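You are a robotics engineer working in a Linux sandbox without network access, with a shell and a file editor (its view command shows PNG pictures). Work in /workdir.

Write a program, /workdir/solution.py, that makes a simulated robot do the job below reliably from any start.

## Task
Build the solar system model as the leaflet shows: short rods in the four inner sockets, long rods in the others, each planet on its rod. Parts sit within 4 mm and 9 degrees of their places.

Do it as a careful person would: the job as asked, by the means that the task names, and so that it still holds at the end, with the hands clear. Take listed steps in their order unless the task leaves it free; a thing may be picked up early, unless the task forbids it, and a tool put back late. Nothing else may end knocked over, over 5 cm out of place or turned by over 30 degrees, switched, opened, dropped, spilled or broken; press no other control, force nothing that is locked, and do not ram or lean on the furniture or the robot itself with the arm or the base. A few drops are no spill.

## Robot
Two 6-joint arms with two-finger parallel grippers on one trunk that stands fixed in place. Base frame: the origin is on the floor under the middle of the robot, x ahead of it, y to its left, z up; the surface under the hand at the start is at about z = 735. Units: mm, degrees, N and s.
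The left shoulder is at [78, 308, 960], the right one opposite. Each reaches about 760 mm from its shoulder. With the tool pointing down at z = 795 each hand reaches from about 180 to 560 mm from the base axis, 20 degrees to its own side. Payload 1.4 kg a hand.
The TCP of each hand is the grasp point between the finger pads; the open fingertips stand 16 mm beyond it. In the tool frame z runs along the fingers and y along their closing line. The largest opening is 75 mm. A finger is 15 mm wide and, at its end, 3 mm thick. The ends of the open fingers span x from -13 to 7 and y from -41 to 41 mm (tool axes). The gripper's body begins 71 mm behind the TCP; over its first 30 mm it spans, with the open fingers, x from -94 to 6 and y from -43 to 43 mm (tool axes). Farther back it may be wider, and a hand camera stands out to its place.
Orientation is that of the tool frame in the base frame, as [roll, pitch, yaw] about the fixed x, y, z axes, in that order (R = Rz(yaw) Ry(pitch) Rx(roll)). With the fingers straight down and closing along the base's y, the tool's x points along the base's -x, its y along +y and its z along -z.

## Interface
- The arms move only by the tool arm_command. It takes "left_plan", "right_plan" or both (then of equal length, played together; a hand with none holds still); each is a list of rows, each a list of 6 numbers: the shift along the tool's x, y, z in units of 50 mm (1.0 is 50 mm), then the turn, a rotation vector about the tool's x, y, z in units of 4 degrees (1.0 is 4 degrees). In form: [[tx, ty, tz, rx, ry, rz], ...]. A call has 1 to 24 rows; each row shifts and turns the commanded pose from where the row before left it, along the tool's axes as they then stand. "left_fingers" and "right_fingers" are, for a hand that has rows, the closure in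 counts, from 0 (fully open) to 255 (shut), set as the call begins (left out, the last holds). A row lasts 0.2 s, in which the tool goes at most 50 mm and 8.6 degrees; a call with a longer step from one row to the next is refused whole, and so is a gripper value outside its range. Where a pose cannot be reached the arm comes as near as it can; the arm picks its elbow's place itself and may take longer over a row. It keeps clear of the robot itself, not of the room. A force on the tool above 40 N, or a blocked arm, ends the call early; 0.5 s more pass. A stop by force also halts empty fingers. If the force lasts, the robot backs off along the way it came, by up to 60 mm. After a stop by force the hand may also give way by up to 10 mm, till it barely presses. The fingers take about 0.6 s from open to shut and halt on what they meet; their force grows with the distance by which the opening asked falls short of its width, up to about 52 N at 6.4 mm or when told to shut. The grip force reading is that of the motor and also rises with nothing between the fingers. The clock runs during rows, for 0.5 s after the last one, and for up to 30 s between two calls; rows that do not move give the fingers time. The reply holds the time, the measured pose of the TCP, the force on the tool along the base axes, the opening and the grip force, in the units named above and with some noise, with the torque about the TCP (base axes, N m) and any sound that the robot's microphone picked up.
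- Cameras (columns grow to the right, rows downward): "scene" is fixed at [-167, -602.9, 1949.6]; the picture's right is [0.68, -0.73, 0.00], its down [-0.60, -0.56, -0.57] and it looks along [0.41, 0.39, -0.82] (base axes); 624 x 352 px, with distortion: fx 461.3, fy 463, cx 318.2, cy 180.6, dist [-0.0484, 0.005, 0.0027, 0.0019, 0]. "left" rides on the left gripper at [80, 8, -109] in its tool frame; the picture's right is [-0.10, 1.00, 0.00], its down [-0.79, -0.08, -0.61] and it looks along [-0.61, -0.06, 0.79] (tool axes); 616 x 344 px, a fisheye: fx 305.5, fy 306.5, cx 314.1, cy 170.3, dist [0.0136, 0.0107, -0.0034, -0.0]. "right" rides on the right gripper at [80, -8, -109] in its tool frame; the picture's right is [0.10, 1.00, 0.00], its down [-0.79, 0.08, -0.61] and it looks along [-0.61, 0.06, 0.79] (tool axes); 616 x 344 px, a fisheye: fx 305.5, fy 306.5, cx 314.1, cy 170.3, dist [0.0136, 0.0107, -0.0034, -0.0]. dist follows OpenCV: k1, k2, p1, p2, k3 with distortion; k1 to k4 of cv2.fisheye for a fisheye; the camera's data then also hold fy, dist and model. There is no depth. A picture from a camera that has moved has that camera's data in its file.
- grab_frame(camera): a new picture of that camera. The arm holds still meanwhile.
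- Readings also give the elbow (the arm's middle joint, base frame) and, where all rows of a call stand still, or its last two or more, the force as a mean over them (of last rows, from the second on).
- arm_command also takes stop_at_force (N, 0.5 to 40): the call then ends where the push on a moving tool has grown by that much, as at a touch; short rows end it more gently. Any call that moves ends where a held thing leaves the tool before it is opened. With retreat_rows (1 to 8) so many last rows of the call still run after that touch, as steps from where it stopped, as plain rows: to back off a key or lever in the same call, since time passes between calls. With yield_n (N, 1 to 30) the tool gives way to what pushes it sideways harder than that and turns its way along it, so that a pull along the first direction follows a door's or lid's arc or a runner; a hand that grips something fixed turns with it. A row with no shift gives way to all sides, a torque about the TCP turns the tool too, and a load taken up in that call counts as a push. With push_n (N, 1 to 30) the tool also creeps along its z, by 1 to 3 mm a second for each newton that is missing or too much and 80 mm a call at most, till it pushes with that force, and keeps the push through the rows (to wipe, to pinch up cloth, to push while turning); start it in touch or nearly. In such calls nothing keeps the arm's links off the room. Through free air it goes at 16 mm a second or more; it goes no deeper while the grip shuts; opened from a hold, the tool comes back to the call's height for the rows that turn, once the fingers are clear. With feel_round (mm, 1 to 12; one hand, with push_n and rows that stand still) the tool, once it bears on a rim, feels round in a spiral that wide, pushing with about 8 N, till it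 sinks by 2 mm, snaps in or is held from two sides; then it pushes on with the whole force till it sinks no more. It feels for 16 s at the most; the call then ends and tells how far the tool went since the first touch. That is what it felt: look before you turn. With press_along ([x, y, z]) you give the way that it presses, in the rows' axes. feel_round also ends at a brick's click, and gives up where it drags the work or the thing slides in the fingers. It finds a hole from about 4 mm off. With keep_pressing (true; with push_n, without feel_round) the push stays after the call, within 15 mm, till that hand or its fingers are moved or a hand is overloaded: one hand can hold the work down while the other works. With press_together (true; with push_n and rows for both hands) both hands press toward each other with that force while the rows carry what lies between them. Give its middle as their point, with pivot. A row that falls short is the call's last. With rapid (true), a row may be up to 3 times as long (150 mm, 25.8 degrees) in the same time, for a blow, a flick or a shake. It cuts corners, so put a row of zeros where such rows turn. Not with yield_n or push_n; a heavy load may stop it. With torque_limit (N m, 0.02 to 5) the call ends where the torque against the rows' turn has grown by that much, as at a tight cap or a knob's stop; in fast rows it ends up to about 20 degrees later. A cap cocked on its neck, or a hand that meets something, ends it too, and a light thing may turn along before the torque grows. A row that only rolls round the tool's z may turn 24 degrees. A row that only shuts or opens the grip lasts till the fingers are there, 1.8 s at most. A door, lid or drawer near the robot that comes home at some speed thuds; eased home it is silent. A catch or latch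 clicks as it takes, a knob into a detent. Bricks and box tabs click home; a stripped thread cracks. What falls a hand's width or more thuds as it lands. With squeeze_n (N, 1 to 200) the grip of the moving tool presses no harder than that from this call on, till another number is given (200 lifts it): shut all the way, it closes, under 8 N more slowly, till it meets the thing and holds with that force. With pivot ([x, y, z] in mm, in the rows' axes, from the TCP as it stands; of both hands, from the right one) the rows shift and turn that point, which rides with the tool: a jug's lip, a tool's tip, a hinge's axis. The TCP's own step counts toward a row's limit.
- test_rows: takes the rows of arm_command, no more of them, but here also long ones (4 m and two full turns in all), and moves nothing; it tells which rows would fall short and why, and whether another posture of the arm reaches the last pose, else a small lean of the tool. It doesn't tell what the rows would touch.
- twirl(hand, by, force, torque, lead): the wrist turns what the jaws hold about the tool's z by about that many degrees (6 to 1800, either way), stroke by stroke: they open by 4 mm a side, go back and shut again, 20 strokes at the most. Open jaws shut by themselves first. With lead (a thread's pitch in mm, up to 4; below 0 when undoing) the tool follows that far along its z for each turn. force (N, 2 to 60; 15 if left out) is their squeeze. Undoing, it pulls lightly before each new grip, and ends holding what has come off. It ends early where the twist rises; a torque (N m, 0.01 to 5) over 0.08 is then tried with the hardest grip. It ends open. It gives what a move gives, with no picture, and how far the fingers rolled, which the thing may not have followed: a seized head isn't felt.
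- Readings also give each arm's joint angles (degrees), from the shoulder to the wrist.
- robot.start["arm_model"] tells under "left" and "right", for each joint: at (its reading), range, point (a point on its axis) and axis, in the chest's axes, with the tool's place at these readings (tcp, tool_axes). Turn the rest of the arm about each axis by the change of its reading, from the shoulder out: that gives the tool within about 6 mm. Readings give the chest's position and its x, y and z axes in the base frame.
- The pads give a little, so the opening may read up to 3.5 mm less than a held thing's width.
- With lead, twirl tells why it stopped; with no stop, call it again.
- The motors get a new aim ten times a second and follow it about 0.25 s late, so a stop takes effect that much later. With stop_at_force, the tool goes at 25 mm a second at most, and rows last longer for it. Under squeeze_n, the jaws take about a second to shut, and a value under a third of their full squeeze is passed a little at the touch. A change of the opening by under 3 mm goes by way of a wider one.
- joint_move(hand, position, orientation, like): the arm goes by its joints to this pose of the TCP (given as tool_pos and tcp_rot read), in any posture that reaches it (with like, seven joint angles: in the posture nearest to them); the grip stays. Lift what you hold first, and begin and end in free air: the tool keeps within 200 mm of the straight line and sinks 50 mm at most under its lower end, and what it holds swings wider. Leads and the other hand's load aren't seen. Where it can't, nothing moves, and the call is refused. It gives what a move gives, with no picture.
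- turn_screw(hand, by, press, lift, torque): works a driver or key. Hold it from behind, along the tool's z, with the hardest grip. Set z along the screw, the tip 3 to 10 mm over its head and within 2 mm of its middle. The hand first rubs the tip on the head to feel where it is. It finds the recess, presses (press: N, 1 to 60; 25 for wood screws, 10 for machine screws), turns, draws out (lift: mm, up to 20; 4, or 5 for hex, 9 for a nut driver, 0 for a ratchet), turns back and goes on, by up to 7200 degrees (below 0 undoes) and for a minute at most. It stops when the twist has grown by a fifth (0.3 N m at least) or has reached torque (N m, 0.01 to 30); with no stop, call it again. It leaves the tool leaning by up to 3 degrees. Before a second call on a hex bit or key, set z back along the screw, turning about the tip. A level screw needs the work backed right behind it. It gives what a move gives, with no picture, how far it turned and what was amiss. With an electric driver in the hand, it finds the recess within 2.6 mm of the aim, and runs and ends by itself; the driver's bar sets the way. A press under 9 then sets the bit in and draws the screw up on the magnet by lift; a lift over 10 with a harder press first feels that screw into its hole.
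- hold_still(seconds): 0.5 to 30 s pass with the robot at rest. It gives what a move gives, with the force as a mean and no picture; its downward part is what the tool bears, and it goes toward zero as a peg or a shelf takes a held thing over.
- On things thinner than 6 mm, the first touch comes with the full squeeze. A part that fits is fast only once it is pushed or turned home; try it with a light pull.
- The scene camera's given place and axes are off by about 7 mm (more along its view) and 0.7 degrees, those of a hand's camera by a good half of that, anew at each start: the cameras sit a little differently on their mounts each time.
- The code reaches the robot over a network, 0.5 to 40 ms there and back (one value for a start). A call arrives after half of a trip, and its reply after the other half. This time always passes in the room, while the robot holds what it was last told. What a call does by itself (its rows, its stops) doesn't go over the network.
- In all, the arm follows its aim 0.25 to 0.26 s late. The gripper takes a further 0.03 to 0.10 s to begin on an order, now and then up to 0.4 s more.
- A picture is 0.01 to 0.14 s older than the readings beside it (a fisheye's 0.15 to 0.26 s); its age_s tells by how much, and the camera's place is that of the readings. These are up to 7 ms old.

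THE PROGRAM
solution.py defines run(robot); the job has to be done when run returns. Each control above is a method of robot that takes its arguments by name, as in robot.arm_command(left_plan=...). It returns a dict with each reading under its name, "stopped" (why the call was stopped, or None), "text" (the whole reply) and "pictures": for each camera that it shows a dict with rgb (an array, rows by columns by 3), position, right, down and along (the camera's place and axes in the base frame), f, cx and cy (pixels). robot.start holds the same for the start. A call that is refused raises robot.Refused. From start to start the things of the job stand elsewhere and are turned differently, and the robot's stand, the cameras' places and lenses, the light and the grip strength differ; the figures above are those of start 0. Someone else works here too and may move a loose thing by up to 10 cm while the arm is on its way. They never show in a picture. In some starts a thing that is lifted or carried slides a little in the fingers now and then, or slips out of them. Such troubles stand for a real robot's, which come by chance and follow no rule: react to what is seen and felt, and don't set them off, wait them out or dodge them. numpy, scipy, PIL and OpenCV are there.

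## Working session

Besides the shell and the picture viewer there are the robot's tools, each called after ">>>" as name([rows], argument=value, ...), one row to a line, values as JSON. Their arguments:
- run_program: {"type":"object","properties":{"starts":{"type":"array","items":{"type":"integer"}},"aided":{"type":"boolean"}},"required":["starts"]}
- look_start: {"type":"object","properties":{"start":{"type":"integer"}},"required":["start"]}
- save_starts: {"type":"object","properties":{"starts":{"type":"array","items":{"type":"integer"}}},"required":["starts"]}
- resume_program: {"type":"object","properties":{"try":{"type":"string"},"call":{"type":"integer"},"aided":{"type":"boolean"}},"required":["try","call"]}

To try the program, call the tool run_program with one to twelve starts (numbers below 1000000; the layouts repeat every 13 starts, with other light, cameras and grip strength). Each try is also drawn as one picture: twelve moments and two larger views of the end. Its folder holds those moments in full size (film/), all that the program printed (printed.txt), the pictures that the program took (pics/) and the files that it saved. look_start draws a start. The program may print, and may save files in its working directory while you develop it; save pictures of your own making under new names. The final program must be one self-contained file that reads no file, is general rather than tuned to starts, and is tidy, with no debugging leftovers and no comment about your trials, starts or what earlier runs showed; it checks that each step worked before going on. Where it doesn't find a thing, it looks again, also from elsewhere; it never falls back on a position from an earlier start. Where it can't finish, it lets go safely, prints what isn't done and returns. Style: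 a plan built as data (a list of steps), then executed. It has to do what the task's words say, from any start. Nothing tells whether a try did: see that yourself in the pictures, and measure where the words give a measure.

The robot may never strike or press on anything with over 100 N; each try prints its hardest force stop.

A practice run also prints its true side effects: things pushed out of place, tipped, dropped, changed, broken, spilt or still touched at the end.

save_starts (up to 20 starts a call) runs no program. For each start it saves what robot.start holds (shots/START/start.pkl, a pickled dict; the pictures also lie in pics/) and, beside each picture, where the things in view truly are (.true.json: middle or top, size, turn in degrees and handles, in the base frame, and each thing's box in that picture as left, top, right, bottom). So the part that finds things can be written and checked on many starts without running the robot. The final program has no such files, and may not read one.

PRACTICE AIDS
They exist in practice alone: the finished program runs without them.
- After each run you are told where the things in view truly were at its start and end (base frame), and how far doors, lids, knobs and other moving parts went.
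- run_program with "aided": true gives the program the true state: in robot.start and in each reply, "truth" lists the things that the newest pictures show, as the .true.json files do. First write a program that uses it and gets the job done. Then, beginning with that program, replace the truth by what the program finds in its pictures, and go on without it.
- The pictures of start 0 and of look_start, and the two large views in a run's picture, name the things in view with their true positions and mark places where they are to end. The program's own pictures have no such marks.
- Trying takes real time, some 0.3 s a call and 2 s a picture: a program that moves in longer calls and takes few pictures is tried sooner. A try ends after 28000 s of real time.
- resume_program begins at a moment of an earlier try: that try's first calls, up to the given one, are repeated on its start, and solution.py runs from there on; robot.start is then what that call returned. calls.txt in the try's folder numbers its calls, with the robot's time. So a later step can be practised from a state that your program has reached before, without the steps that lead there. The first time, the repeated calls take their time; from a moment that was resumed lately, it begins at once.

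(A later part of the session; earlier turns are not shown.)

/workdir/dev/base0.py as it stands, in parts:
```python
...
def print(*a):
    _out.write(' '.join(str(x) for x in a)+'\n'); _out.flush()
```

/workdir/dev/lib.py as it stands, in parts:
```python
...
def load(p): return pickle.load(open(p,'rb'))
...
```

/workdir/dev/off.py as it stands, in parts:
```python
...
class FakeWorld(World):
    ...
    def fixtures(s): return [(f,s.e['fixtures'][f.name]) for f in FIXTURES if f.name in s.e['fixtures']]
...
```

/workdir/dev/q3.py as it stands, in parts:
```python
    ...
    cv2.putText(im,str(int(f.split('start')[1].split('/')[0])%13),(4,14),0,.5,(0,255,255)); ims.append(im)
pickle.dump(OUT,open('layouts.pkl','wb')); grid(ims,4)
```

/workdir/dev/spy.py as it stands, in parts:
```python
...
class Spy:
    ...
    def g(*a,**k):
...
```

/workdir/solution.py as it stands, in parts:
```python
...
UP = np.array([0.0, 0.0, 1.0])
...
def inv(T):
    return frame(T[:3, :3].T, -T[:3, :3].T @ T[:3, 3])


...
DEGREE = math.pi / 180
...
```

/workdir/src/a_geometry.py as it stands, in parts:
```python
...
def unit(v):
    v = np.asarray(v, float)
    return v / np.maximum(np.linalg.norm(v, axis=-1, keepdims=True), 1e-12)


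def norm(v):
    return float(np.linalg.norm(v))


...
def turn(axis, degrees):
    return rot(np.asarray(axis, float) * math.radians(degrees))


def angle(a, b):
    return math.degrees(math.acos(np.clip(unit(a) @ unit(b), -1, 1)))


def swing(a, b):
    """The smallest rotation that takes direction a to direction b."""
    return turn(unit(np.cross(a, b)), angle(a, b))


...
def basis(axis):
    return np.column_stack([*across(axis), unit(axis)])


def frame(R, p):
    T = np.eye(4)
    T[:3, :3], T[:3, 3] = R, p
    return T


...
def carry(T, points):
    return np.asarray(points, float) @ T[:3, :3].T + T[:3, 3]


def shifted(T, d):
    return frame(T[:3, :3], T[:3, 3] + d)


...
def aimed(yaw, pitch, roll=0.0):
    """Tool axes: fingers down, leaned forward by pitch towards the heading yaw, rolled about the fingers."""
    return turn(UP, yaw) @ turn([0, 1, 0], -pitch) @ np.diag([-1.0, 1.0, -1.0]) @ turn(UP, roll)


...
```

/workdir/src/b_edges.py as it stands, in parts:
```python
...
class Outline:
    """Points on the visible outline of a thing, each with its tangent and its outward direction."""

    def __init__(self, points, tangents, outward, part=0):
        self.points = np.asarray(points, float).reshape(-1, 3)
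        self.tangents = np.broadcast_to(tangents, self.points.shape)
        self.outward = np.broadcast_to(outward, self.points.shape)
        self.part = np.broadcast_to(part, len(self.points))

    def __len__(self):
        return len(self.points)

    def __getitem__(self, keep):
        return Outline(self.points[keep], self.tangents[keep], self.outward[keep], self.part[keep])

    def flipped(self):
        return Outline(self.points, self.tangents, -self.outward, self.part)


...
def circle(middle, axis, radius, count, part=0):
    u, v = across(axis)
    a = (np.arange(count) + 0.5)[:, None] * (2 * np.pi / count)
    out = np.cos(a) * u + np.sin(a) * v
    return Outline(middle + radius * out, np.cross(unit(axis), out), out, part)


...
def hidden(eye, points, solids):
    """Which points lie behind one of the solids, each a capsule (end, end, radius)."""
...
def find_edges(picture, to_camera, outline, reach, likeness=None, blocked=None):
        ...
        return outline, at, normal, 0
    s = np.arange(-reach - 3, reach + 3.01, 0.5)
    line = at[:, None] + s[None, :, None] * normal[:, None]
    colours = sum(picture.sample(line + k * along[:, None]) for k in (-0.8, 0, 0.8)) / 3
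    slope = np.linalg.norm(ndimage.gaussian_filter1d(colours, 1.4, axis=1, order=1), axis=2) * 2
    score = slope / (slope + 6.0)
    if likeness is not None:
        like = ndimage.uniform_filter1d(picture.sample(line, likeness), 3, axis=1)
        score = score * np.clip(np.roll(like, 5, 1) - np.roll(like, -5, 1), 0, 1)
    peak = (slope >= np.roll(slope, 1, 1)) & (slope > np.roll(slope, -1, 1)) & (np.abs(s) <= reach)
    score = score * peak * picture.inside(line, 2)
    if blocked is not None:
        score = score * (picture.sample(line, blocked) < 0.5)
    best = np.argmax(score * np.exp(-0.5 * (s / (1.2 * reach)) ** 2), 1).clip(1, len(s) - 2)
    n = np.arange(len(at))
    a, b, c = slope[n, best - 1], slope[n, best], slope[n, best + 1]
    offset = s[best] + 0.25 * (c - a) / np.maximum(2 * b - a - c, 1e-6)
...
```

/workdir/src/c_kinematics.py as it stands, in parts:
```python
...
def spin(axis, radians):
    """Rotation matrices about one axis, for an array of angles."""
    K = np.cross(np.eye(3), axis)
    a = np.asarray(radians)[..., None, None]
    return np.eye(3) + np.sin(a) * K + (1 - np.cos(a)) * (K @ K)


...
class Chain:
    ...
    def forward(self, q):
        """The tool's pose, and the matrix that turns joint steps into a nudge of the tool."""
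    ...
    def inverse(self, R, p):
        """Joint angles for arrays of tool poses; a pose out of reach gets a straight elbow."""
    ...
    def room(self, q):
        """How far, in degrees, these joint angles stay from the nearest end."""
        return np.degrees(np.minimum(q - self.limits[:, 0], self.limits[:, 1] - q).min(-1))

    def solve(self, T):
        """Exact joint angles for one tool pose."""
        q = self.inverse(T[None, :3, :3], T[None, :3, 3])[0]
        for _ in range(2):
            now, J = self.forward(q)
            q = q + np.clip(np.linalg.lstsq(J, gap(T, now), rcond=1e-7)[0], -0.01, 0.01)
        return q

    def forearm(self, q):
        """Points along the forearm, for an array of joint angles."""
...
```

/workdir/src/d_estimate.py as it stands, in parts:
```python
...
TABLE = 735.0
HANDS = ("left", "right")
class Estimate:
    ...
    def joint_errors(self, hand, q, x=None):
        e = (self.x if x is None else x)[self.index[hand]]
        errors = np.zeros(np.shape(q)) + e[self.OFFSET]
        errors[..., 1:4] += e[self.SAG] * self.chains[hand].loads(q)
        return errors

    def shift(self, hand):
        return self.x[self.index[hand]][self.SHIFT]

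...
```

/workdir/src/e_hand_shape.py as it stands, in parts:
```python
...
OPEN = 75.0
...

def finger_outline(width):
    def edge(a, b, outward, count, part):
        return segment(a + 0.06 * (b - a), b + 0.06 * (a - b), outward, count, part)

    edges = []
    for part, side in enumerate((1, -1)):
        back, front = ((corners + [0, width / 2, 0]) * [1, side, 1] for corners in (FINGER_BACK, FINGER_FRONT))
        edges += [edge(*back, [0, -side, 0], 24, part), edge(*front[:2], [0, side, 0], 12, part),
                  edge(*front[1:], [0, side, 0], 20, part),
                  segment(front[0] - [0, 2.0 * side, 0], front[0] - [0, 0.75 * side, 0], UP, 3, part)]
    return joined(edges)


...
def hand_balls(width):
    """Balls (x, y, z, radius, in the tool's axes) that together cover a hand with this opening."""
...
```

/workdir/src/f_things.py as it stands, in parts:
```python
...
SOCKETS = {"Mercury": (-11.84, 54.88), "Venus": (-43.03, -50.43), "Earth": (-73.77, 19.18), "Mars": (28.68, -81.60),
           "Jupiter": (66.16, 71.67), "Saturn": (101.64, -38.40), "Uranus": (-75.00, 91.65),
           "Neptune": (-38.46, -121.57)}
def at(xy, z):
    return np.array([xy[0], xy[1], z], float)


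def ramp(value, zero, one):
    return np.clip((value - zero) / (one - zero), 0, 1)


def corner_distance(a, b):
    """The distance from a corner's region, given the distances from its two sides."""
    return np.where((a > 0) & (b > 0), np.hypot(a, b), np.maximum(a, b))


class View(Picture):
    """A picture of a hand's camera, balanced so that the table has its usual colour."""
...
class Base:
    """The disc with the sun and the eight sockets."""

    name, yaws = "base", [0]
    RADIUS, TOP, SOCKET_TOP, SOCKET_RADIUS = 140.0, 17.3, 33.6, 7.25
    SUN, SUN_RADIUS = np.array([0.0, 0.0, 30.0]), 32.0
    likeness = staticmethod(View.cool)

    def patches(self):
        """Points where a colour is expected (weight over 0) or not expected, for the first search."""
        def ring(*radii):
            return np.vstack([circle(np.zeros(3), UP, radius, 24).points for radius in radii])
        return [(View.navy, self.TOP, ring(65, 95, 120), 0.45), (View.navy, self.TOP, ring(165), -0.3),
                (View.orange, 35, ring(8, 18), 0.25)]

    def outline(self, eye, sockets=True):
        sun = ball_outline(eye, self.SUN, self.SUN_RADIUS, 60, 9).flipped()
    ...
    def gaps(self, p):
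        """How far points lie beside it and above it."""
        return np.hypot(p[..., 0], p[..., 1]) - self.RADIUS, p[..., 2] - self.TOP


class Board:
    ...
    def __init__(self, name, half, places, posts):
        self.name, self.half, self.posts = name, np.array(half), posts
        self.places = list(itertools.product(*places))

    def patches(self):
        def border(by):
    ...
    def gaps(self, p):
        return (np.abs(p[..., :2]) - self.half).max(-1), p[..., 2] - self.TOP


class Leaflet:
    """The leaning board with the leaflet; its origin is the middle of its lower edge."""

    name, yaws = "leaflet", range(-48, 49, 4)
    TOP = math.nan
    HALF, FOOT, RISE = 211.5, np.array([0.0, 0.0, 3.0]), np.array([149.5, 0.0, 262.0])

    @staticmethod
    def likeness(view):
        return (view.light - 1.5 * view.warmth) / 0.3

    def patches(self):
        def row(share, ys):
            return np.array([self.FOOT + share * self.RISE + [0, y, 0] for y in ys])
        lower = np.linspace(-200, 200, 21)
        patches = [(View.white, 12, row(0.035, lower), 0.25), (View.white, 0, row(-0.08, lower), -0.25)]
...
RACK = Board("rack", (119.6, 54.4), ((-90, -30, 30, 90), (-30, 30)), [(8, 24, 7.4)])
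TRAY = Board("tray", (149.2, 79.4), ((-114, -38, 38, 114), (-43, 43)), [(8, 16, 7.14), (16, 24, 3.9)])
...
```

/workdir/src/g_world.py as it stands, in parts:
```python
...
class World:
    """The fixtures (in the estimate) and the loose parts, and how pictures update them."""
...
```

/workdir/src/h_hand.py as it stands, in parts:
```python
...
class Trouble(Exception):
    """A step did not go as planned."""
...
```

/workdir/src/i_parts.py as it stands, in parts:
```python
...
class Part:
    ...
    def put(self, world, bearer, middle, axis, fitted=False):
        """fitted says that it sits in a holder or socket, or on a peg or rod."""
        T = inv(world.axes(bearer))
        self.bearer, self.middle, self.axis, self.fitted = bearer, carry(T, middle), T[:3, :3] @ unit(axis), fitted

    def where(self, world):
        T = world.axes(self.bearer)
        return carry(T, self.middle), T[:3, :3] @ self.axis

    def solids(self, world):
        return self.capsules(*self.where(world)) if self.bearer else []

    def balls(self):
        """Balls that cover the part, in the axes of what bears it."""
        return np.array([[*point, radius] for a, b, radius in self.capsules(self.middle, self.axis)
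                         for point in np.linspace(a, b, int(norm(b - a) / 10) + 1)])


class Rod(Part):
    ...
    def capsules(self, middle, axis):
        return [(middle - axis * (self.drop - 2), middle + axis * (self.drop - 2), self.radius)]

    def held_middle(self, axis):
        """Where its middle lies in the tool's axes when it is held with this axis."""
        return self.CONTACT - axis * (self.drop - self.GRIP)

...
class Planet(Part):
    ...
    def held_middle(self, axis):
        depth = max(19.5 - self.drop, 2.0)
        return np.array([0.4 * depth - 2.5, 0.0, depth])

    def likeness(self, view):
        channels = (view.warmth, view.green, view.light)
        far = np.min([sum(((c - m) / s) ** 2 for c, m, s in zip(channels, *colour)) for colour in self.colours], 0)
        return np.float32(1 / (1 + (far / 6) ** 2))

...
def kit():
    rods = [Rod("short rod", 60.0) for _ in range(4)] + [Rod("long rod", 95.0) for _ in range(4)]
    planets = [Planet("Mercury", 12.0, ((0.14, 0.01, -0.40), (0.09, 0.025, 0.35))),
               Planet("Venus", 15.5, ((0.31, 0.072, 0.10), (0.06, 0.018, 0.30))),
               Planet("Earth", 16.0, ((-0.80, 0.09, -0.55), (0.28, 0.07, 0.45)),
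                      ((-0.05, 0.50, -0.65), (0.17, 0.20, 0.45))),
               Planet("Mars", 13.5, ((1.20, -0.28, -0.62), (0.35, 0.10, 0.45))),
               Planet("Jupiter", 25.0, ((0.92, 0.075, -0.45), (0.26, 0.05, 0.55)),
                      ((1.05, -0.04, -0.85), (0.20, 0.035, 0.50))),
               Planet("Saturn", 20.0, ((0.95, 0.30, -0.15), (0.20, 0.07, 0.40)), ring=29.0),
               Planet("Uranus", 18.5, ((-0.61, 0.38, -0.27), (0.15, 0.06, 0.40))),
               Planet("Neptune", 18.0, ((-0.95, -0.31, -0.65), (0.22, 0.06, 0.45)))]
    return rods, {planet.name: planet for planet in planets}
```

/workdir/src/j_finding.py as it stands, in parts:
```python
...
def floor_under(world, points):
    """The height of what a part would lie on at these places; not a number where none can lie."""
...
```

View /workdir/v/a.png

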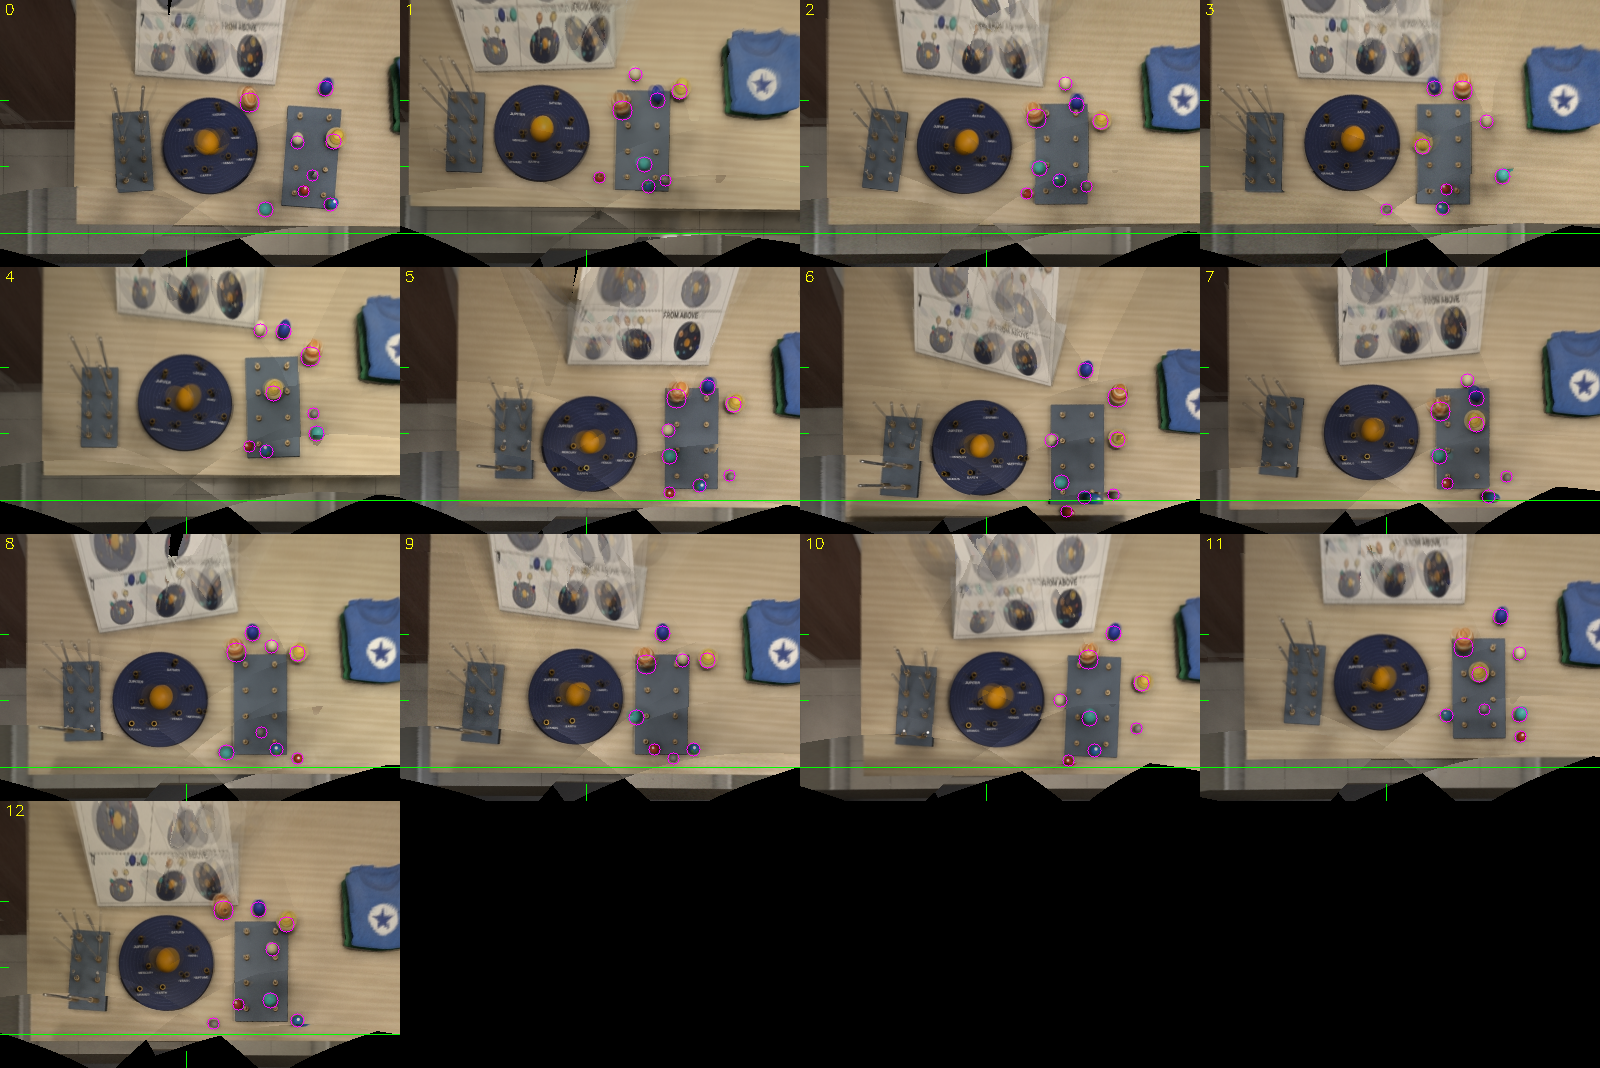

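```bash
cd /workdir; cp -r src src_bak1; python3 - <<'E'
import re
def sub(f,a,b,c=1):
    s=open(f).read(); assert a in s,(f,a); open(f,'w').write(s.replace(a,b,c))
# outlines without a known polarity
sub('src/b_edges.py','''    """Points on the visible outline of a thing, each with its tangent and its outward direction."""''','''    """Points on the visible outline of a thing, each with its tangent and its outward direction (or none)."""''')
sub('src/b_edges.py','''        score = score * np.clip(np.roll(like, 5, 1) - np.roll(like, -5, 1), 0, 1)''','''        score *= np.clip(np.roll(like, 5, 1) - np.roll(like, -5, 1) + 9 * (side == 0)[:, None], 0, 1)''')
# footprints
sub('src/f_things.py','''    def patches(self):
        """Points where''','''    footprint = circle(np.zeros(3), UP, RADIUS, 16).points

    def patches(self):
        """Points where''')
sub('src/f_things.py','''    likeness = staticmethod(View.cool)

    footprint''','''    likeness = staticmethod(View.cool)
    footprint''')
sub('src/f_things.py','''        self.places = list(itertools.product(*places))
''','''        self.places = list(itertools.product(*places))
        self.footprint = np.array([at(self.half * signs, 0) for signs in itertools.product((1, -1), repeat=2)])
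''')
sub('src/f_things.py','''np.array([149.5, 0.0, 262.0])
''','''np.array([149.5, 0.0, 262.0])
    footprint = np.array([[0, HALF, 0], [0, -HALF, 0]])
''')
sub('src/i_parts.py','''        return [(middle - axis * (self.drop - 2), middle + axis * (self.drop - 2), self.radius)]''','''        return [(middle - axis * (self.drop - 4), middle + axis * (self.drop - 4), self.radius - 0.3)]''')
E
cat > src/l_planning.py <<'E'


# ---------------------------------------------------------------- planning grasps, looks and routes

STANDOFF = 45.0
TURNS = np.array([aimed(yaw, pitch, yaw + roll) for pitch, count in ((0, 1), (15, 6), (30, 12), (40, 15), (50, 18))
                  for yaw in np.arange(count) * 360 / count for roll in range(0, 360, 20)])


def turns_about(held_axis, axis, count=36):
    """All the tool's orientations in which an axis of the tool lies along an axis of the room."""
    return spin(axis, np.arange(count) * (2 * np.pi / count)) @ basis(axis) @ basis(held_axis).T


def shortfall(value, enough):
    return np.maximum(1 - value / enough, 0) ** 2


def opening_for(part, spare=12):
    return min(part.width + spare, OPEN)


class Room:
    """The obstacles as they stand now, without some parts and with a hand that is in the way."""

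    FAR, LEVEL_CREDIT = 30.0, 4.0
    SHELF_FRONT, SHELF_LOW, SHELF_TOP = 163.0, 785.0, 864.0

    def __init__(self, world, without=(), hand=None):
        self.fixtures = [(fixture, inv(T)) for fixture, T in world.fixtures()]
        self.solids = world.solids(list(without) + [part for part in world.parts if part.bearer in HANDS])
        self.solids += [(np.array([60.0, y, 860]), np.array([60.0, y, 990]), 70.0) for y in (300, -300)]
        if hand:
            self.solids += [(*carry(hand.pose, [a, b]), radius) for a, b, radius in HAND_HULL]

    def distance(self, points, radii):
        """How far balls stay from everything, up to FAR. Heights are well known, so a fingertip's counts more."""
        credit = np.where(radii < 5, self.LEVEL_CREDIT, 1)
        d = (points[..., 2] - TABLE - radii) * credit
        for fixture, to_own in self.fixtures:
            aside, above = fixture.gaps(carry(to_own, points))
            d = np.minimum(d, np.maximum(corner_distance(aside, above) - radii, (above - radii) * credit))
        off_shelf = np.maximum(points[..., 2] - self.SHELF_TOP, self.SHELF_LOW - points[..., 2])
        d = np.minimum(d, corner_distance(points[..., 0] - self.SHELF_FRONT, off_shelf) - radii)
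        return np.minimum(d, self.from_solids(points, radii))

    def from_solids(self, points, radii):
        d, radii = np.full(points.size // 3, self.FAR), np.broadcast_to(radii, points.shape[:-1]).ravel()
        x, y, z = points.reshape(-1, 3).T.copy()
        for a, b, radius in self.solids:
            low, high = np.minimum(a, b) - radius - self.FAR, np.maximum(a, b) + radius + self.FAR
            near = np.flatnonzero((z - radii < high[2]) & (x + radii > low[0]) & (x - radii < high[0])
                                  & (y + radii > low[1]) & (y - radii < high[1]))
            v, e = np.stack([x[near], y[near], z[near]], 1) - a, b - a
            v -= np.clip(v @ e / max(e @ e, 1e-9), 0, 1)[:, None] * e
            d[near] = np.minimum(d[near], np.sqrt(np.einsum("ni,ni->n", v, v)) - radius - radii[near])
        return d.reshape(points.shape[:-1])

    def clearance(self, R, p, balls):
        """How far a set of balls in the tool's axes stays from everything, for arrays of tool poses."""
        return self.distance(p[:, None] + balls[:, :3] @ R.transpose(0, 2, 1), balls[:, 3]).min(1)

    def arm_clearance(self, hand, q):
        return self.distance(hand.chain.forearm(q) + hand.estimate.shift(hand.name), 38.0).min(1)


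def awkwardness(hand, room, R, p, width, lift=0.0, margin=1.0):
    """What it costs to work at each of these poses; infinite where it can't be done.

    The open hand comes and goes along its fingers, and what it holds is lifted or lowered by lift.
    """
    offsets = [-STANDOFF * R[:, :, 2], -0.4 * STANDOFF * R[:, :, 2], np.zeros_like(p) + UP * lift, np.zeros_like(p)]
    spare = np.inf
    for offset in offsets[::2] + offsets[-1:]:
        q = hand.chain.inverse(R, p + offset - hand.estimate.shift(hand.name))
        spare = np.minimum(spare, np.minimum(hand.chain.room(q) + 2,
                                             hand.chain.room(q - hand.estimate.joint_errors(hand.name, q))))
    cost, clear = np.full(len(R), np.inf), np.full(len(R), -1.0)
    good = spare > 3 * margin
    clear[good] = room.arm_clearance(hand, q[good])
    for offset in offsets[::-1]:
        good &= clear > 2 * margin
        clear[good] = np.minimum(clear[good], room.clearance(R[good], (p + offset)[good], hand_balls(width)))
    good &= clear > 2 * margin
    twist = (q[:, 4] / DEGREE - 90) ** 2 / 90 ** 2 + (q[:, 5] / DEGREE) ** 2 / 150 ** 2
    cost[good] = (12 * shortfall(clear, 9) + 2 * shortfall(clear, 22) + 4 * shortfall(spare, 18) + twist)[good]
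    return cost


def cheapest(R, p, cost, what):
    if not np.isfinite(cost.min()):
        raise Trouble(f"there is no way to {what}")
    return frame(R[np.argmin(cost)], p[np.argmin(cost)])


def plan_route(hand, room, goal, balls):
    """The corners of a low way through free air to these joint angles."""
    chain, limits = hand.chain, hand.chain.limits + np.radians([2, -2])

    def clearance(qs):
        qs = qs + hand.estimate.joint_errors(hand.name, qs)
        poses = np.array([shifted(chain.forward(q)[0], hand.estimate.shift(hand.name)) for q in qs])
        return np.minimum(room.clearance(poses[:, :3, :3], poses[:, :3, 3], balls), room.arm_clearance(hand, qs))

    def raised(q, z):
        T = chain.forward(q)[0]
        return np.clip(chain.solve(shifted(T, UP * (z - T[2, 3]))), *limits.T) if z > T[2, 3] else q

    ends = clearance(np.array([hand.q, goal]))
    if ends[1] < -3 or chain.room(goal) < -3:
        raise Trouble("the place is out of reach")
    best = (-np.inf, None)
    for z, tuck in sorted(itertools.product(TABLE + np.arange(75, 301, 25.0), (0, 0.4, 0.8)),
                          key=lambda option: option[0] + 200 * option[1]):
        first, last = raised(hand.q, z), raised(goal, z)
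        between = (first + last) / 2
        between[1:5] += tuck * (np.radians([15, 90, 70, 90]) - between[1:5])
        corners = np.array([hand.q, first, between, last, goal])
        way = np.vstack([np.linspace(a, b, int(np.abs(b - a).max() / DEGREE / 2) + 2)
                         for a, b in zip(corners, corners[1:])])
        from_ends = np.abs(way[:, None] - corners[[0, -1]]).max(2) / DEGREE
        wanted = np.minimum(22, (ends - 1 + 1.2 * from_ends).min(1))
        margin = (clearance(way) - wanted).min()
        if margin > best[0]:
            best = (margin, corners[1:])
        if margin >= 0:
            break
    if best[0] < -12:
        raise Trouble("there is no free way")
    return best[1]


def plan_look(world, hand, point):
    """The cost and the tool's pose of a close look at a point from above."""
    way = point - hand.chain.foot
    yaw, pitch, distance = (a.ravel() for a in np.meshgrid(range(-60, 61, 20), range(-20, 41, 10), (210, 260, 320)))
    R = np.array([aimed(math.atan2(way[1], way[0]) / DEGREE + a, b) for a, b in zip(yaw, pitch)])
    mount = hand.estimate.mount[hand.name]
    p = point - np.einsum("nij,nj->ni", R, carry(mount, distance[:, None] * unit([0, -0.27, 1])))
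    others = [solid for solid in world.solids() if norm(solid[1] - point) > 45]
    cost = (awkwardness(hand, Room(world), R, p, OPEN) + np.abs(pitch - 5) / 15 + distance / 80 + np.abs(yaw) / 80
            + 4 * hidden(point, p + R @ mount[:3, 3], [(a, b, radius + 12) for a, b, radius in others]))
    return cost.min(), frame(R[np.argmin(cost)], p[np.argmin(cost)])


class Grasp:
    """A way to take a part: the hand, its axes, where the part's middle lies in them, and its opening."""

    def __init__(self, cost=np.inf, hand=None, part=None, R=None, held=None, opening=None):
        self.cost, self.hand, self.part, self.R, self.held, self.opening = cost, hand, part, R, held, opening

    def pose(self, world):
        return frame(self.R, self.part.where(world)[0] - self.R @ self.held)


def hold_axes(part, leans):
    """Ways in which a part's axis may lie in the tool's axes, with their leans and side tilts in degrees."""
    sides = [0] if part.level_grip else [0, 20, -20, 40, -40]
    lean, side = (a.ravel() * DEGREE for a in np.meshgrid(leans, sides))
    axes = np.stack([-np.sin(lean) * np.cos(side), np.sin(side), -np.cos(lean) * np.cos(side)], 1)
    return axes, lean / DEGREE, side / DEGREE


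def hold_costs(hand, room, axes, middles, middle, axis, width, lift):
    """For each hold, the tool's best orientation that has the part at this place, and what it costs."""
    R = np.array([turns_about(held, axis) for held in axes])
    p = middle - np.einsum("nkij,nj->nki", R, middles)
    cost, down = np.full(R.shape[:2], np.inf), R[..., 2, 2] < -0.2
    cost[down] = awkwardness(hand, room, R[down], p[down], width, lift)
    return R[np.arange(len(R)), cost.argmin(1)], cost.min(1)


def best_grasp(world, parts, axes, later):
    """The best way to take one of these like parts, given what each hold will cost each hand later."""
    best = Grasp()
    for (hand, costs), part, (spare, extra) in itertools.product(later.items(), parts, ((16, 0), (8, 3))):
        costs = costs + extra + 0.3 * (not hand.busy)
        some = np.flatnonzero(costs < best.cost)
        if len(some):
            middles, opening = np.array([part.held_middle(axis) for axis in axes[some]]), opening_for(part, spare)
            R, now = hold_costs(hand, Room(world, [part]), axes[some], middles, *part.where(world), opening,
                                part.depth + 10)
            k = np.argmin(costs[some] + now)
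            best = min(best, Grasp(costs[some[k]] + now[k], hand, part, R[k], middles[k], opening),
                       key=lambda grasp: grasp.cost)
    return best


def seating_costs(world, part, place):
    """The holds in which a part might be brought upright to a place, and what they cost each hand there."""
    axes, lean, side = hold_axes(part, np.arange(-60, 76, 7.5))
    middles = np.array([part.held_middle(axis) for axis in axes])
    costs = ((lean - 10) / 50) ** 2 + (np.maximum(lean - 25, 0) / 14) ** 2 + np.abs(side) / 12
    return axes, {hand: costs + hold_costs(hand, Room(world, [part]), axes, middles, place, UP, opening_for(part),
                                           part.depth + 22)[1] for hand in world.hands.values()}


def plan_hold(world, hand, place, axis=UP, other=None):
    """The tool's pose that has its load at this place, with the load's axis upright."""
    part = hand.load
    R = turns_about(part.axis, axis, 72)
    p = place - R @ part.middle
    return cheapest(R, p, awkwardness(hand, Room(world, hand=other), R, p, opening_for(part), part.depth + 22, 0.3),
                    f"hold the {part.name} there")


def free_spots(world, planet, hands, count=4):
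    """A few bare places between the fixtures that are handy for these hands."""
    hull = cv2.convexHull(np.float32(np.vstack([carry(T, f.footprint)[:, :2] for f, T in world.fixtures()])))
    spots = np.array([[x, y, 0.0] for x in range(220, 620, 10) for y in range(-450, 450, 10)
                      if cv2.pointPolygonTest(hull, (x, y), True) > -10])
    spots[:, 2] = floor_under(world, spots)
    around = circle(np.zeros(3), UP, planet.width / 2 + 10, 12).points
    level = np.all([floor_under(world, spots + offset) == spots[:, 2] for offset in around], 0)
    spots = spots[level & (spots[:, 2] < TABLE + TRAY.TOP + 1)]
    cost = -Room(world, [planet]).from_solids(spots + UP * 15, planet.width / 2 + 20) / 6
    for hand in hands:
        cost += (np.linalg.norm((spots - hand.chain.foot)[:, :2], axis=1) / 100 - 3.4) ** 2
    chosen = []
    while len(chosen) < count and np.isfinite(cost.min(initial=np.inf)):
        chosen.append(spots[np.argmin(cost)])
        cost[np.linalg.norm(spots - chosen[-1], axis=1) < 45] = np.inf
    return chosen


def resting_costs(world, hand, planet, axes, held, spot):
    """What it costs to set a planet down here, for each of its axes in the tool and each of the TURNS."""
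    p = spot + UP * planet.drop - TURNS @ held
    tilt = np.arccos(np.clip(axes @ TURNS[:, 2].T, -1, 1)) / DEGREE
    return (awkwardness(hand, Room(world, [planet]), TURNS, p, opening_for(planet), 25)
            + tilt / 12 + 4 * (tilt > 12) + (1 + TURNS[:, 2, 2]))


def plan_shift(world, planet, taker):
    """The best way to take a planet in order to set it down more upright, and nearer to the taker."""
    axes, _, side = hold_axes(planet, np.arange(-180, 180, 7.5))
    later = {}
    for hand in world.hands.values():
        tables = [resting_costs(world, hand, planet, axes, planet.held_middle(UP), spot).min(1)
                  for spot in free_spots(world, planet, [hand, taker], 2)]
        later[hand] = np.min(tables + [np.full(len(axes), np.inf)], 0) + np.abs(side) / 30
    return best_grasp(world, [planet], axes, later)


def plan_rest(world, hand, taker):
    """The tool's pose that sets its planet down as upright as can be."""
    planet, best = hand.load, (np.inf, None)
    for rank, spot in enumerate(free_spots(world, planet, [hand, taker])):
        costs = resting_costs(world, hand, planet, planet.axis[None], planet.middle, spot)[0]
        R = TURNS[np.argsort(costs)[:20]]
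        R = np.concatenate([R, [swing(turned @ planet.axis, UP) @ turned for turned in R]])
        tilt = np.arccos(np.clip(R[:, 2] @ planet.axis, -1, 1)) / DEGREE
        p = spot + UP * planet.height(tilt)[:, None] - R @ planet.middle
        cost = (awkwardness(hand, Room(world), R, p, opening_for(planet), 25, 0.3)
                + tilt / 12 + 4 * ramp(tilt, 3, 14) + 0.7 * rank)
        best = min(best, (cost.min(), frame(R[np.argmin(cost)], p[np.argmin(cost)])), key=lambda option: option[0])
    if best[1] is None:
        raise Trouble(f"there is no way to set {planet.name} down")
    return best[1]
E
python3 - <<'E'
def sub(f,a,b,c=1):
    s=open(f).read(); assert a in s,(f,a); open(f,'w').write(s.replace(a,b,c))
sub('/workdir/src/e_hand_shape.py','''

def finger_outline''','''HAND_HULL = [((-10, 0, -10), (-35, 0, -70), 48), ((-44, 0, -90), (-44, 0, -270), 56), ((0, 0, -120), (90, 0, -120), 24)]


def finger_outline''')
sub('/workdir/src/i_parts.py','''    def likeness(self, view):
        channels''','''    def height(self, tilt):
        """How high its middle lies when it rests with this tilt, in degrees."""
        a = np.asarray(tilt) * DEGREE
        ball = self.radius * np.cos(np.maximum(math.asin(self.FLAT / self.radius) - a, 0))
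        return np.maximum(ball, self.ring * np.sin(a) + 1.25 * np.abs(np.cos(a)))

    def likeness(self, view):
        channels''')
E
cd dev; cat > lay.py <<'E'
from lib import *
class FH:
    def __init__(s,name,E): s.name=name; s.estimate=E; s.chain=E.chains[name]; s.busy=True; s.load=None; s.side=1 if name=='left' else -1; s.pose=np.eye(4)
def worlds():
    for f,E,P in load('layouts.pkl'):
        W=World(E); rods,planets=kit(); W.parts=rods+list(planets.values()); W.hands={h:FH(h,E) for h in HANDS}
        for rod,xy in zip(rods,RACK.places): rod.put(W,'rack',carry(W.axes('rack'),at(xy,8+rod.drop)),UP,True)
        for n,(m,a) in P.items():
            p=planets[n]; a=a if angle(a,UP)>12 else UP; m=m.copy(); m[2]=floor_under(W,m[None])[0]+p.height(angle(a,UP)); p.put(W,'table',m,a)
        yield int(f.split('start')[1].split('/')[0])%13,W,rods,planets
def place(W,part,n): return carry(W.axes('base'),at(SOCKETS[n],18+part.drop+(0 if isinstance(part,Rod) else (60 if n in list(SOCKETS)[:4] else 95)-11)))
def lean(g): 
    a=g.R.T@g.part.axis if g.part.bearer=='table' else g.R.T@UP
    return math.degrees(math.atan2(-a[0],-a[2]))
E
cat > q4.py <<'E'
from lay import *
import time
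N=list(SOCKETS)
for k,W,rods,planets in worlds():
    s=f'{k:2d}'; t0=time.time()
    for n,kind in [(n,'short rod') for n in N[:4]]+[(n,'') for n in N[:4]]+[(n,'long rod') for n in N[4:]]+[(n,'') for n in N[4:]]:
        parts=[r for r in rods if r.name==kind and r.bearer=='rack'] if kind else [planets[n]]
        pl=place(W,parts[0],n); axes,later=seating_costs(W,parts[0],pl); g=best_grasp(W,parts,axes,later); ideal=min(c.min() for c in later.values())
        s+=' |'+(n[:2] if not kind else 'r')+(f' {g.hand.name[0]}{lean(g):.0f} {g.cost:.1f}/{ideal:.1f}' if g.hand else f' --/{ideal:.1f}')
        (g.part or parts[0]).put(W,'base',pl,UP,True)
    print(s,round(time.time()-t0))
E
python3 q4.py
```

```text
 0 |r l15 0.3/0.1 |r r15 0.3/0.1 |r l15 0.3/0.1 |r r23 0.4/0.1 |Me r7 0.8/0.3 |Ve r7 0.2/0.1 |Ea r-0 0.5/0.1 |Ma r7 0.7/0.2 |r l30 0.3/0.1 |r r45 2.5/0.1 |r l15 0.0/0.0 |r l45 2.5/0.0 |Ju r30 0.6/0.3 |Sa r23 0.5/0.1 |Ur r7 0.6/0.0 |Ne r30 2.5/0.0 8
 1 |r l7 0.2/0.1 |r l7 0.2/0.1 |r l15 0.3/0.1 |r l23 0.4/0.2 |Me l38 2.6/0.3 |Ve r38 2.8/0.1 |Ea l23 1.8/0.1 |Ma l23 1.1/0.2 |r l23 0.1/0.1 |r l30 0.4/0.4 |r l15 0.0/0.0 |r l23 0.1/0.0 |Ju l45 2.9/0.1 |Sa r45 3.4/1.1 |Ur l30 2.7/0.0 |Ne r15 0.1/0.0 6
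 2 |r l7 0.2/0.1 |r l7 0.2/0.1 |r l15 0.3/0.1 |r l15 0.3/0.1 |Me r30 1.6/0.3 |Ve r30 2.0/0.1 |Ea r15 0.8/0.1 |Ma l15 0.9/0.2 |r l15 0.0/0.0 |r l30 0.3/0.3 |r l7 0.0/0.0 |r l15 0.0/0.0 |Ju r45 2.9/0.0 |Sa r38 1.8/0.3 |Ur l23 1.9/0.0 |Ne r15 0.9/0.0 8
 3 |r l7 0.2/0.1 |r l7 0.2/0.1 |r l7 0.3/0.1 |r l15 0.3/0.1 |Me l-0 0.6/0.3 |Ve r15 0.8/0.1 |Ea r-15 2.0/0.1 |Ma l23 1.1/0.2 |r l15 0.0/0.0 |r l30 0.3/0.3 |r l7 0.0/0.0 |r l15 0.0/0.0 |Ju r53 5.4/0.0 |Sa --/0.3 |Ur r38 3.1/0.0 |Ne r30 2.5/0.0 7
 4 |r l7 0.2/0.1 |r l15 0.3/0.1 |r l7 0.2/0.1 |r l30 0.6/0.1 |Me r23 1.1/0.3 |Ve r45 5.0/0.1 |Ea r7 0.6/0.1 |Ma r7 0.9/0.2 |r l30 0.3/0.3 |r l45 2.6/0.3 |r l7 0.0/0.0 |r l30 0.3/0.0 |Ju r38 1.9/0.3 |Sa r30 0.9/0.3 |Ur r-30 1.5/0.0 |Ne r38 3.3/0.0 7
 5 |r l7 0.2/0.1 |r l7 0.2/0.1 |r l7 0.3/0.1 |r r23 0.4/0.1 |Me r-0 0.6/0.3 |Ve r-0 0.6/0.1 |Ea r-7 0.6/0.1 |Ma r-15 2.7/0.2 |r l7 0.0/0.0 |r l30 0.3/0.0 |r l7 0.0/0.0 |r l23 0.1/0.0 |Ju r15 0.0/0.0 |Sa r7 0.3/0.0 |Ur r-0 0.6/0.0 |Ne --/0.0 10
 6 |r l-0 0.2/0.1 |r l-0 0.2/0.1 |r l7 0.3/0.1 |r l7 0.4/0.1 |Me r-7 1.3/0.3 |Ve r-0 0.5/0.1 |Ea r-7 1.0/0.1 |Ma r-30 8.9/0.2 |r l7 0.0/0.0 |r l15 0.0/0.0 |r l7 0.0/0.0 |r l15 0.0/0.0 |Ju r23 0.1/0.0 |Sa r15 0.5/0.0 |Ur r-7 0.9/0.0 |Ne r15 0.9/0.0 11
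 7 |r l7 0.2/0.1 |r l7 0.2/0.1 |r l15 0.3/0.1 |r l15 0.3/0.1 |Me r23 1.2/0.3 |Ve r15 0.8/0.1 |Ea r-23 1.3/0.1 |Ma r-7 1.1/0.2 |r l7 0.0/0.0 |r l15 0.0/0.0 |r l7 0.0/0.0 |r l7 0.0/0.0 |Ju l38 1.2/0.0 |Sa r30 0.3/0.1 |Ur l15 1.0/0.0 |Ne r7 0.0/0.0 8
 8 |r l7 0.2/0.1 |r l7 0.2/0.1 |r l7 0.3/0.1 |r l15 0.3/0.1 |Me r23 1.1/0.3 |Ve r7 0.6/0.1 |Ea r-7 0.9/0.1 |Ma r-0 0.9/0.2 |r l7 0.0/0.0 |r l15 0.0/0.0 |r l7 0.0/0.0 |r l7 0.0/0.0 |Ju r38 1.2/0.0 |Sa r23 0.6/0.0 |Ur l-0 0.4/0.0 |Ne r15 0.9/0.0 8
 9 |r l7 0.2/0.1 |r l7 0.2/0.1 |r l15 0.3/0.1 |r l15 0.3/0.1 |Me r-15 8.9/0.3 |Ve r-0 0.6/0.1 |Ea r7 0.9/0.1 |Ma r7 0.7/0.2 |r l7 0.0/0.0 |r l23 0.1/0.1 |r l7 0.0/0.0 |r l15 0.0/0.0 |Ju r30 1.0/0.0 |Sa r23 0.7/0.1 |Ur l15 1.0/0.0 |Ne r-15 1.5/0.0 10
10 |r l7 0.2/0.1 |r l7 0.2/0.1 |r l15 0.3/0.1 |r l23 0.4/0.1 |Me r7 0.7/0.3 |Ve r15 1.4/0.1 |Ea r-0 0.5/0.1 |Ma r-15 1.6/0.2 |r l7 0.0/0.0 |r l30 0.3/0.0 |r l7 0.0/0.0 |r l23 0.1/0.0 |Ju r23 0.1/0.0 |Sa r15 0.4/0.1 |Ur r7 0.7/0.0 |Ne r-15 1.4/0.0 11
11 |r l7 0.2/0.1 |r l7 0.2/0.1 |r l15 0.3/0.1 |r l23 0.4/0.1 |Me r23 1.1/0.3 |Ve r7 0.6/0.1 |Ea r15 1.2/0.1 |Ma r15 0.9/0.2 |r l15 0.0/0.0 |r l30 0.3/0.3 |r l7 0.0/0.0 |r l23 0.1/0.0 |Ju r38 1.1/0.0 |Sa r38 1.7/0.3 |Ur r15 1.3/0.0 |Ne r30 2.5/0.0 7
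12 |r l7 0.2/0.1 |r l7 0.2/0.1 |r l15 0.3/0.1 |r l15 0.3/0.1 |Me l-0 0.6/0.3 |Ve r7 0.6/0.1 |Ea r7 0.7/0.1 |Ma r7 0.8/0.2 |r l7 0.0/0.0 |r l23 0.1/0.1 |r l7 0.0/0.0 |r l15 0.0/0.0 |Ju r38 1.4/0.0 |Sa r30 0.5/0.1 |Ur r-23 1.7/0.0 |Ne r15 0.9/0.0 10
```

```bash
cd /workdir/dev; cat > q5.py <<'E'
from lay import *
import time
N=list(SOCKETS); rng=np.random.default_rng(0)
TILT={0:{'Jupiter':41},1:{'Mars':155},3:{'Uranus':46,'Neptune':175},4:{'Venus':62},7:{'Earth':154},12:{'Jupiter':106}}
for k,W,rods,planets in worlds():
    for n,kind in [(n,'short rod') for n in N[:4]]+[(n,'') for n in N[:4]]+[(n,'long rod') for n in N[4:]]+[(n,'') for n in N[4:]]:
        if kind:
            r=[r for r in rods if r.name==kind and r.bearer=='rack'][0]; r.put(W,'base',place(W,r,n),UP,True); continue
        p=planets[n]; pl=place(W,p,n); axes,later=seating_costs(W,p,pl); taker=min(later,key=lambda h:later[h].min()); ideal=later[taker].min()
        if n in TILT.get(k,{}):
            a=turn(UP,rng.uniform(0,360))@turn([1,0,0],TILT[k][n])@UP; m=p.where(W)[0]; m[2]=floor_under(W,m[None])[0]+p.radius; p.put(W,'table',m,a)
        s=''; t0=time.time()
        for i in range(4):
            tilt=angle(p.axis,UP); g=best_grasp(W,[p],axes,later) if tilt<12 else Grasp()
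            s+=f' [tilt {tilt:.0f} direct {g.cost:.1f}'+(f' {g.hand.name[0]}{lean(g):.0f}' if g.hand else '')
            if g.cost<ideal+1.6: break
            sh=plan_shift(W,p,taker); s+=f' shift {sh.cost:.1f}'
            if g.cost<sh.cost+ideal+1.2 or not sh.hand: break
            h=sh.hand; h.pose=sh.pose(W); p.put(W,h.name,*p.where(W)); h.load=p; s+=f' {h.name[0]} pitch {angle(h.pose[:3,2],-UP):.0f}'
            h.pose=plan_rest(W,h,taker); m,a=p.where(W); p.put(W,'table',m,a if angle(a,UP)>12 else UP); s+=f'>{angle(h.pose[:3,2],-UP):.0f} at {m.round(0)}]'
        if 'shift' in s: print(k,n,s,round(time.time()-t0))
        p.put(W,'base',pl,UP,True)
E
python3 q5.py
```

```text
0 Jupiter  [tilt 41 direct inf shift 0.4 r pitch 26>15 at [300.  10. 759.]] [tilt 0 direct 1.3 l30 1
0 Neptune  [tilt 0 direct 2.5 r30 shift 2.9 1
1 Mercury  [tilt 0 direct 2.6 l38 shift 0.8 r pitch 0>0 at [340.  40. 745.]] [tilt 0 direct 0.7 l7 1
1 Venus  [tilt 0 direct 2.8 r38 shift 2.8 1
1 Earth  [tilt 0 direct 1.8 l23 shift 0.7 1
1 Mars  [tilt 155 direct inf shift 13.1 r pitch 20>50 at [330. -30. 748.]] [tilt 85 direct inf shift 3.8 l pitch 25>50 at [340.  60. 748.]] [tilt 0 direct 0.7 l23 2
1 Jupiter  [tilt 0 direct 2.9 l45 shift 0.1 r pitch 15>15 at [330. -30. 759.]] [tilt 0 direct 0.1 l23 1
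1 Saturn  [tilt 0 direct 3.4 r45 shift 1.2 0
1 Uranus  [tilt 0 direct 2.7 l30 shift 0.6 r pitch 0>0 at [330. -30. 752.]] [tilt 0 direct 0.4 l-0 1
2 Venus  [tilt 0 direct 2.0 r30 shift 2.8 1
2 Jupiter  [tilt 0 direct 2.9 r45 shift 0.2 r pitch 15>15 at [300. -10. 759.]] [tilt 0 direct 0.4 l15 1
2 Uranus  [tilt 0 direct 1.9 l23 shift 0.7 1
3 Earth  [tilt 0 direct 2.0 r-15 shift 1.2 1
3 Jupiter  [tilt 0 direct 5.4 r53 shift 0.1 r pitch 30>30 at [290.   0. 759.]] [tilt 0 direct 0.0 l15 2
3 Saturn  [tilt 40 direct inf shift 0.3 l pitch 40>0 at [300.  40. 754.]] [tilt 0 direct 3.0 l30 shift 0.3 r pitch 0>0 at [290.   0. 754.]] [tilt 0 direct 0.8 l30 1
3 Uranus  [tilt 46 direct inf shift 1.3 r pitch 31>15 at [290.   0. 752.]] [tilt 0 direct 0.4 l-0 1
3 Neptune  [tilt 175 direct inf shift 17.6 r pitch 47>30 at [290.   0. 753.]] [tilt 105 direct inf shift 9.5 r pitch 24>50 at [290.   0. 753.]] [tilt 38 direct inf shift 0.9 l pitch 38>0 at [300.  60. 752.]] [tilt 0 direct 0.8 r7 4
4 Venus  [tilt 62 direct inf shift 3.0 r pitch 39>22 at [ 340. -110.  749.]] [tilt 0 direct 0.6 r-0 1
4 Neptune  [tilt 0 direct 3.3 r38 shift 2.8 1
5 Mars  [tilt 0 direct 2.7 r-15 shift 2.7 1
5 Neptune  [tilt 0 direct inf shift inf 1
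6 Mars  [tilt 0 direct 8.9 r-30 shift 11.1 1
7 Earth  [tilt 154 direct inf shift 18.4 r pitch 19>15 at [240. -50. 751.]] [tilt 158 direct inf shift 16.9 r pitch 21>30 at [240. -50. 751.]] [tilt 111 direct inf shift 12.7 l pitch 48>15 at [370. 210. 751.]] [tilt 59 direct inf shift 11.2 l pitch 13>50 at [240. -40. 751.]] 5
9 Mercury  [tilt 0 direct 8.9 r-15 shift 8.6 1
11 Neptune  [tilt 0 direct 2.5 r30 shift 3.1 1
12 Jupiter  [tilt 106 direct inf shift 11.2 r pitch 48>30 at [250. -10. 760.]] [tilt 49 direct inf shift 2.7 l pitch 34>15 at [240. -60. 759.]] [tilt 0 direct 0.1 l7 2
12 Uranus  [tilt 0 direct 1.7 r-23 shift 0.6 1
```

```bash
cd /workdir/dev; cat > q6.py <<'E'
from lay import *
for k,W,rods,planets in worlds():
    for n,p in planets.items():
        m=p.where(W)[0]; o=carry(inv(W.axes('tray')),m); d=min(norm(o[:2]-xy) for xy in TRAY.places)
        if (k,n) in((5,'Neptune'),(9,'Mercury'),(6,'Mars')) or (2.2<d<22) or (abs(TRAY.gaps(o)[0])<p.radius-4): print(k,n,m.round(),'tray',o.round(),'peg',round(d,1),'edge',TRAY.gaps(o)[0].round(1))
E
python3 q6.py; python3 - <<'E'
import pickle,sys
sys.path.insert(0,'/workdir/dev')
for t in pickle.load(open('/workdir/dev/truths.pkl','rb'))[5][1].items(): print(t) if 'planet' in t[1]['name'] else 0
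E
```

```text
0 Venus [ 473. -333.  765.] tray [40. 41. 30.] peg 3.1 edge -38.5
0 Earth [ 287. -431.  757.] tray [-139.  -71.   22.] peg 36.9 edge -8.8
0 Saturn [ 477. -442.  762.] tray [ 52. -67.  27.] peg 28.0 edge -12.1
1 Mercury [ 360. -236.  753.] tray [-120.  -73.   18.] peg 30.4 edge -6.6
1 Earth [ 340. -186.  757.] tray [-141.  -23.   22.] peg 33.5 edge -8.1
1 Jupiter [ 568. -107.  767.] tray [85. 61. 32.] peg 34.1 edge -18.5
1 Neptune [ 597. -212.  768.] tray [117. -43.  33.] peg 2.7 edge -32.5
2 Mercury [ 340. -301.  753.] tray [-101.  -78.   18.] peg 37.6 edge -1.0
2 Jupiter [ 545. -148.  767.] tray [104.  74.  32.] peg 32.3 edge -5.7
2 Neptune [ 585. -269.  760.] tray [143. -47.  25.] peg 29.1 edge -6.3
4 Mars [ 360. -187.  755.] tray [-121.   73.   20.] peg 30.3 edge -6.9
5 Earth [ 243. -339.  757.] tray [-144.  -28.   22.] peg 33.4 edge -5.4
5 Jupiter [ 505. -270.  775.] tray [117.  44.  40.] peg 3.0 edge -32.3
5 Neptune [ 538. -363.  752.] tray [151. -49.  17.] peg 37.8 edge 2.2
6 Venus [ 381. -196.  757.] tray [42. 74. 22.] peg 31.4 edge -5.2
6 Mars [ 167. -239.  747.] tray [-172.   32.   12.] peg 59.0 edge 22.8
7 Mars [ 250. -182.  755.] tray [-135.   44.   20.] peg 21.4 edge -13.8
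7 Jupiter [ 467. -161.  767.] tray [81. 64. 32.] peg 39.3 edge -14.9
7 Saturn [ 427. -269.  770.] tray [ 41. -43.  35.] peg 3.4 edge -36.0
7 Uranus [ 331. -157.  760.] tray [-55.  69.  25.] peg 30.9 edge -10.7
7 Neptune [ 505. -269.  768.] tray [119. -44.  33.] peg 4.7 edge -30.5
8 Earth [ 253. -270.  757.] tray [-138.  -51.   22.] peg 25.2 edge -11.2
8 Jupiter [ 543. -149.  759.] tray [152.  69.  24.] peg 46.7 edge 3.3
9 Mercury [ 228. -259.  745.] tray [-163.  -38.   10.] peg 48.8 edge 13.3
9 Uranus [ 351. -148.  760.] tray [-41.  74.  25.] peg 31.2 edge -5.3
10 Jupiter [ 525. -305.  767.] tray [139.  16.  32.] peg 36.5 edge -10.4
11 Jupiter [ 559. -230.  775.] tray [119.  43.  40.] peg 4.6 edge -30.6
12 Saturn [ 530. -300.  762.] tray [139. -78.  27.] peg 42.6 edge -1.9
('Mercury', {'name': 'small grey planet', 'centre': [282.0, -437.0, 746.0], 'size': [24.0, 24.0, 22.0], 'yaw': 73.0, 'tilt': 0, 'foot_top_z': [735.0, 757.0]})
('Venus', {'name': 'cream planet', 'centre': [415.0, -252.0, 758.0], 'size': [31.0, 31.0, 29.0], 'yaw': -170.0, 'tilt': 0, 'foot_top_z': [743.0, 772.0]})
('Earth', {'name': 'blue and green planet', 'centre': [251.0, -348.0, 758.0], 'size': [32.0, 32.0, 30.0], 'yaw': -19.0, 'tilt': 0, 'foot_top_z': [743.0, 773.0]})
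('Mars', {'name': 'red planet', 'centre': [230.0, -257.0, 748.0], 'size': [27.0, 27.0, 25.0], 'yaw': 142.0, 'tilt': 0, 'foot_top_z': [735.0, 760.0]})
('Jupiter', {'name': 'striped orange planet', 'centre': [509.0, -277.0, 776.0], 'size': [50.0, 50.0, 49.0], 'yaw': -90.0, 'tilt': 0, 'foot_top_z': [751.0, 800.0]})
('Saturn', {'name': 'ringed yellow planet', 'centre': [494.0, -445.0, 754.0], 'size': [58.0, 58.0, 39.0], 'yaw': 169.0, 'tilt': 0, 'foot_top_z': [735.0, 774.0]})
('Uranus', {'name': 'teal planet', 'centre': [337.0, -258.0, 761.0], 'size': [37.0, 37.0, 36.0], 'yaw': 6.0, 'tilt': 0, 'foot_top_z': [743.0, 779.0]})Traceback (most recent call last):
  File "<stdin>", line 3, in <module>
KeyError: 'name'
```

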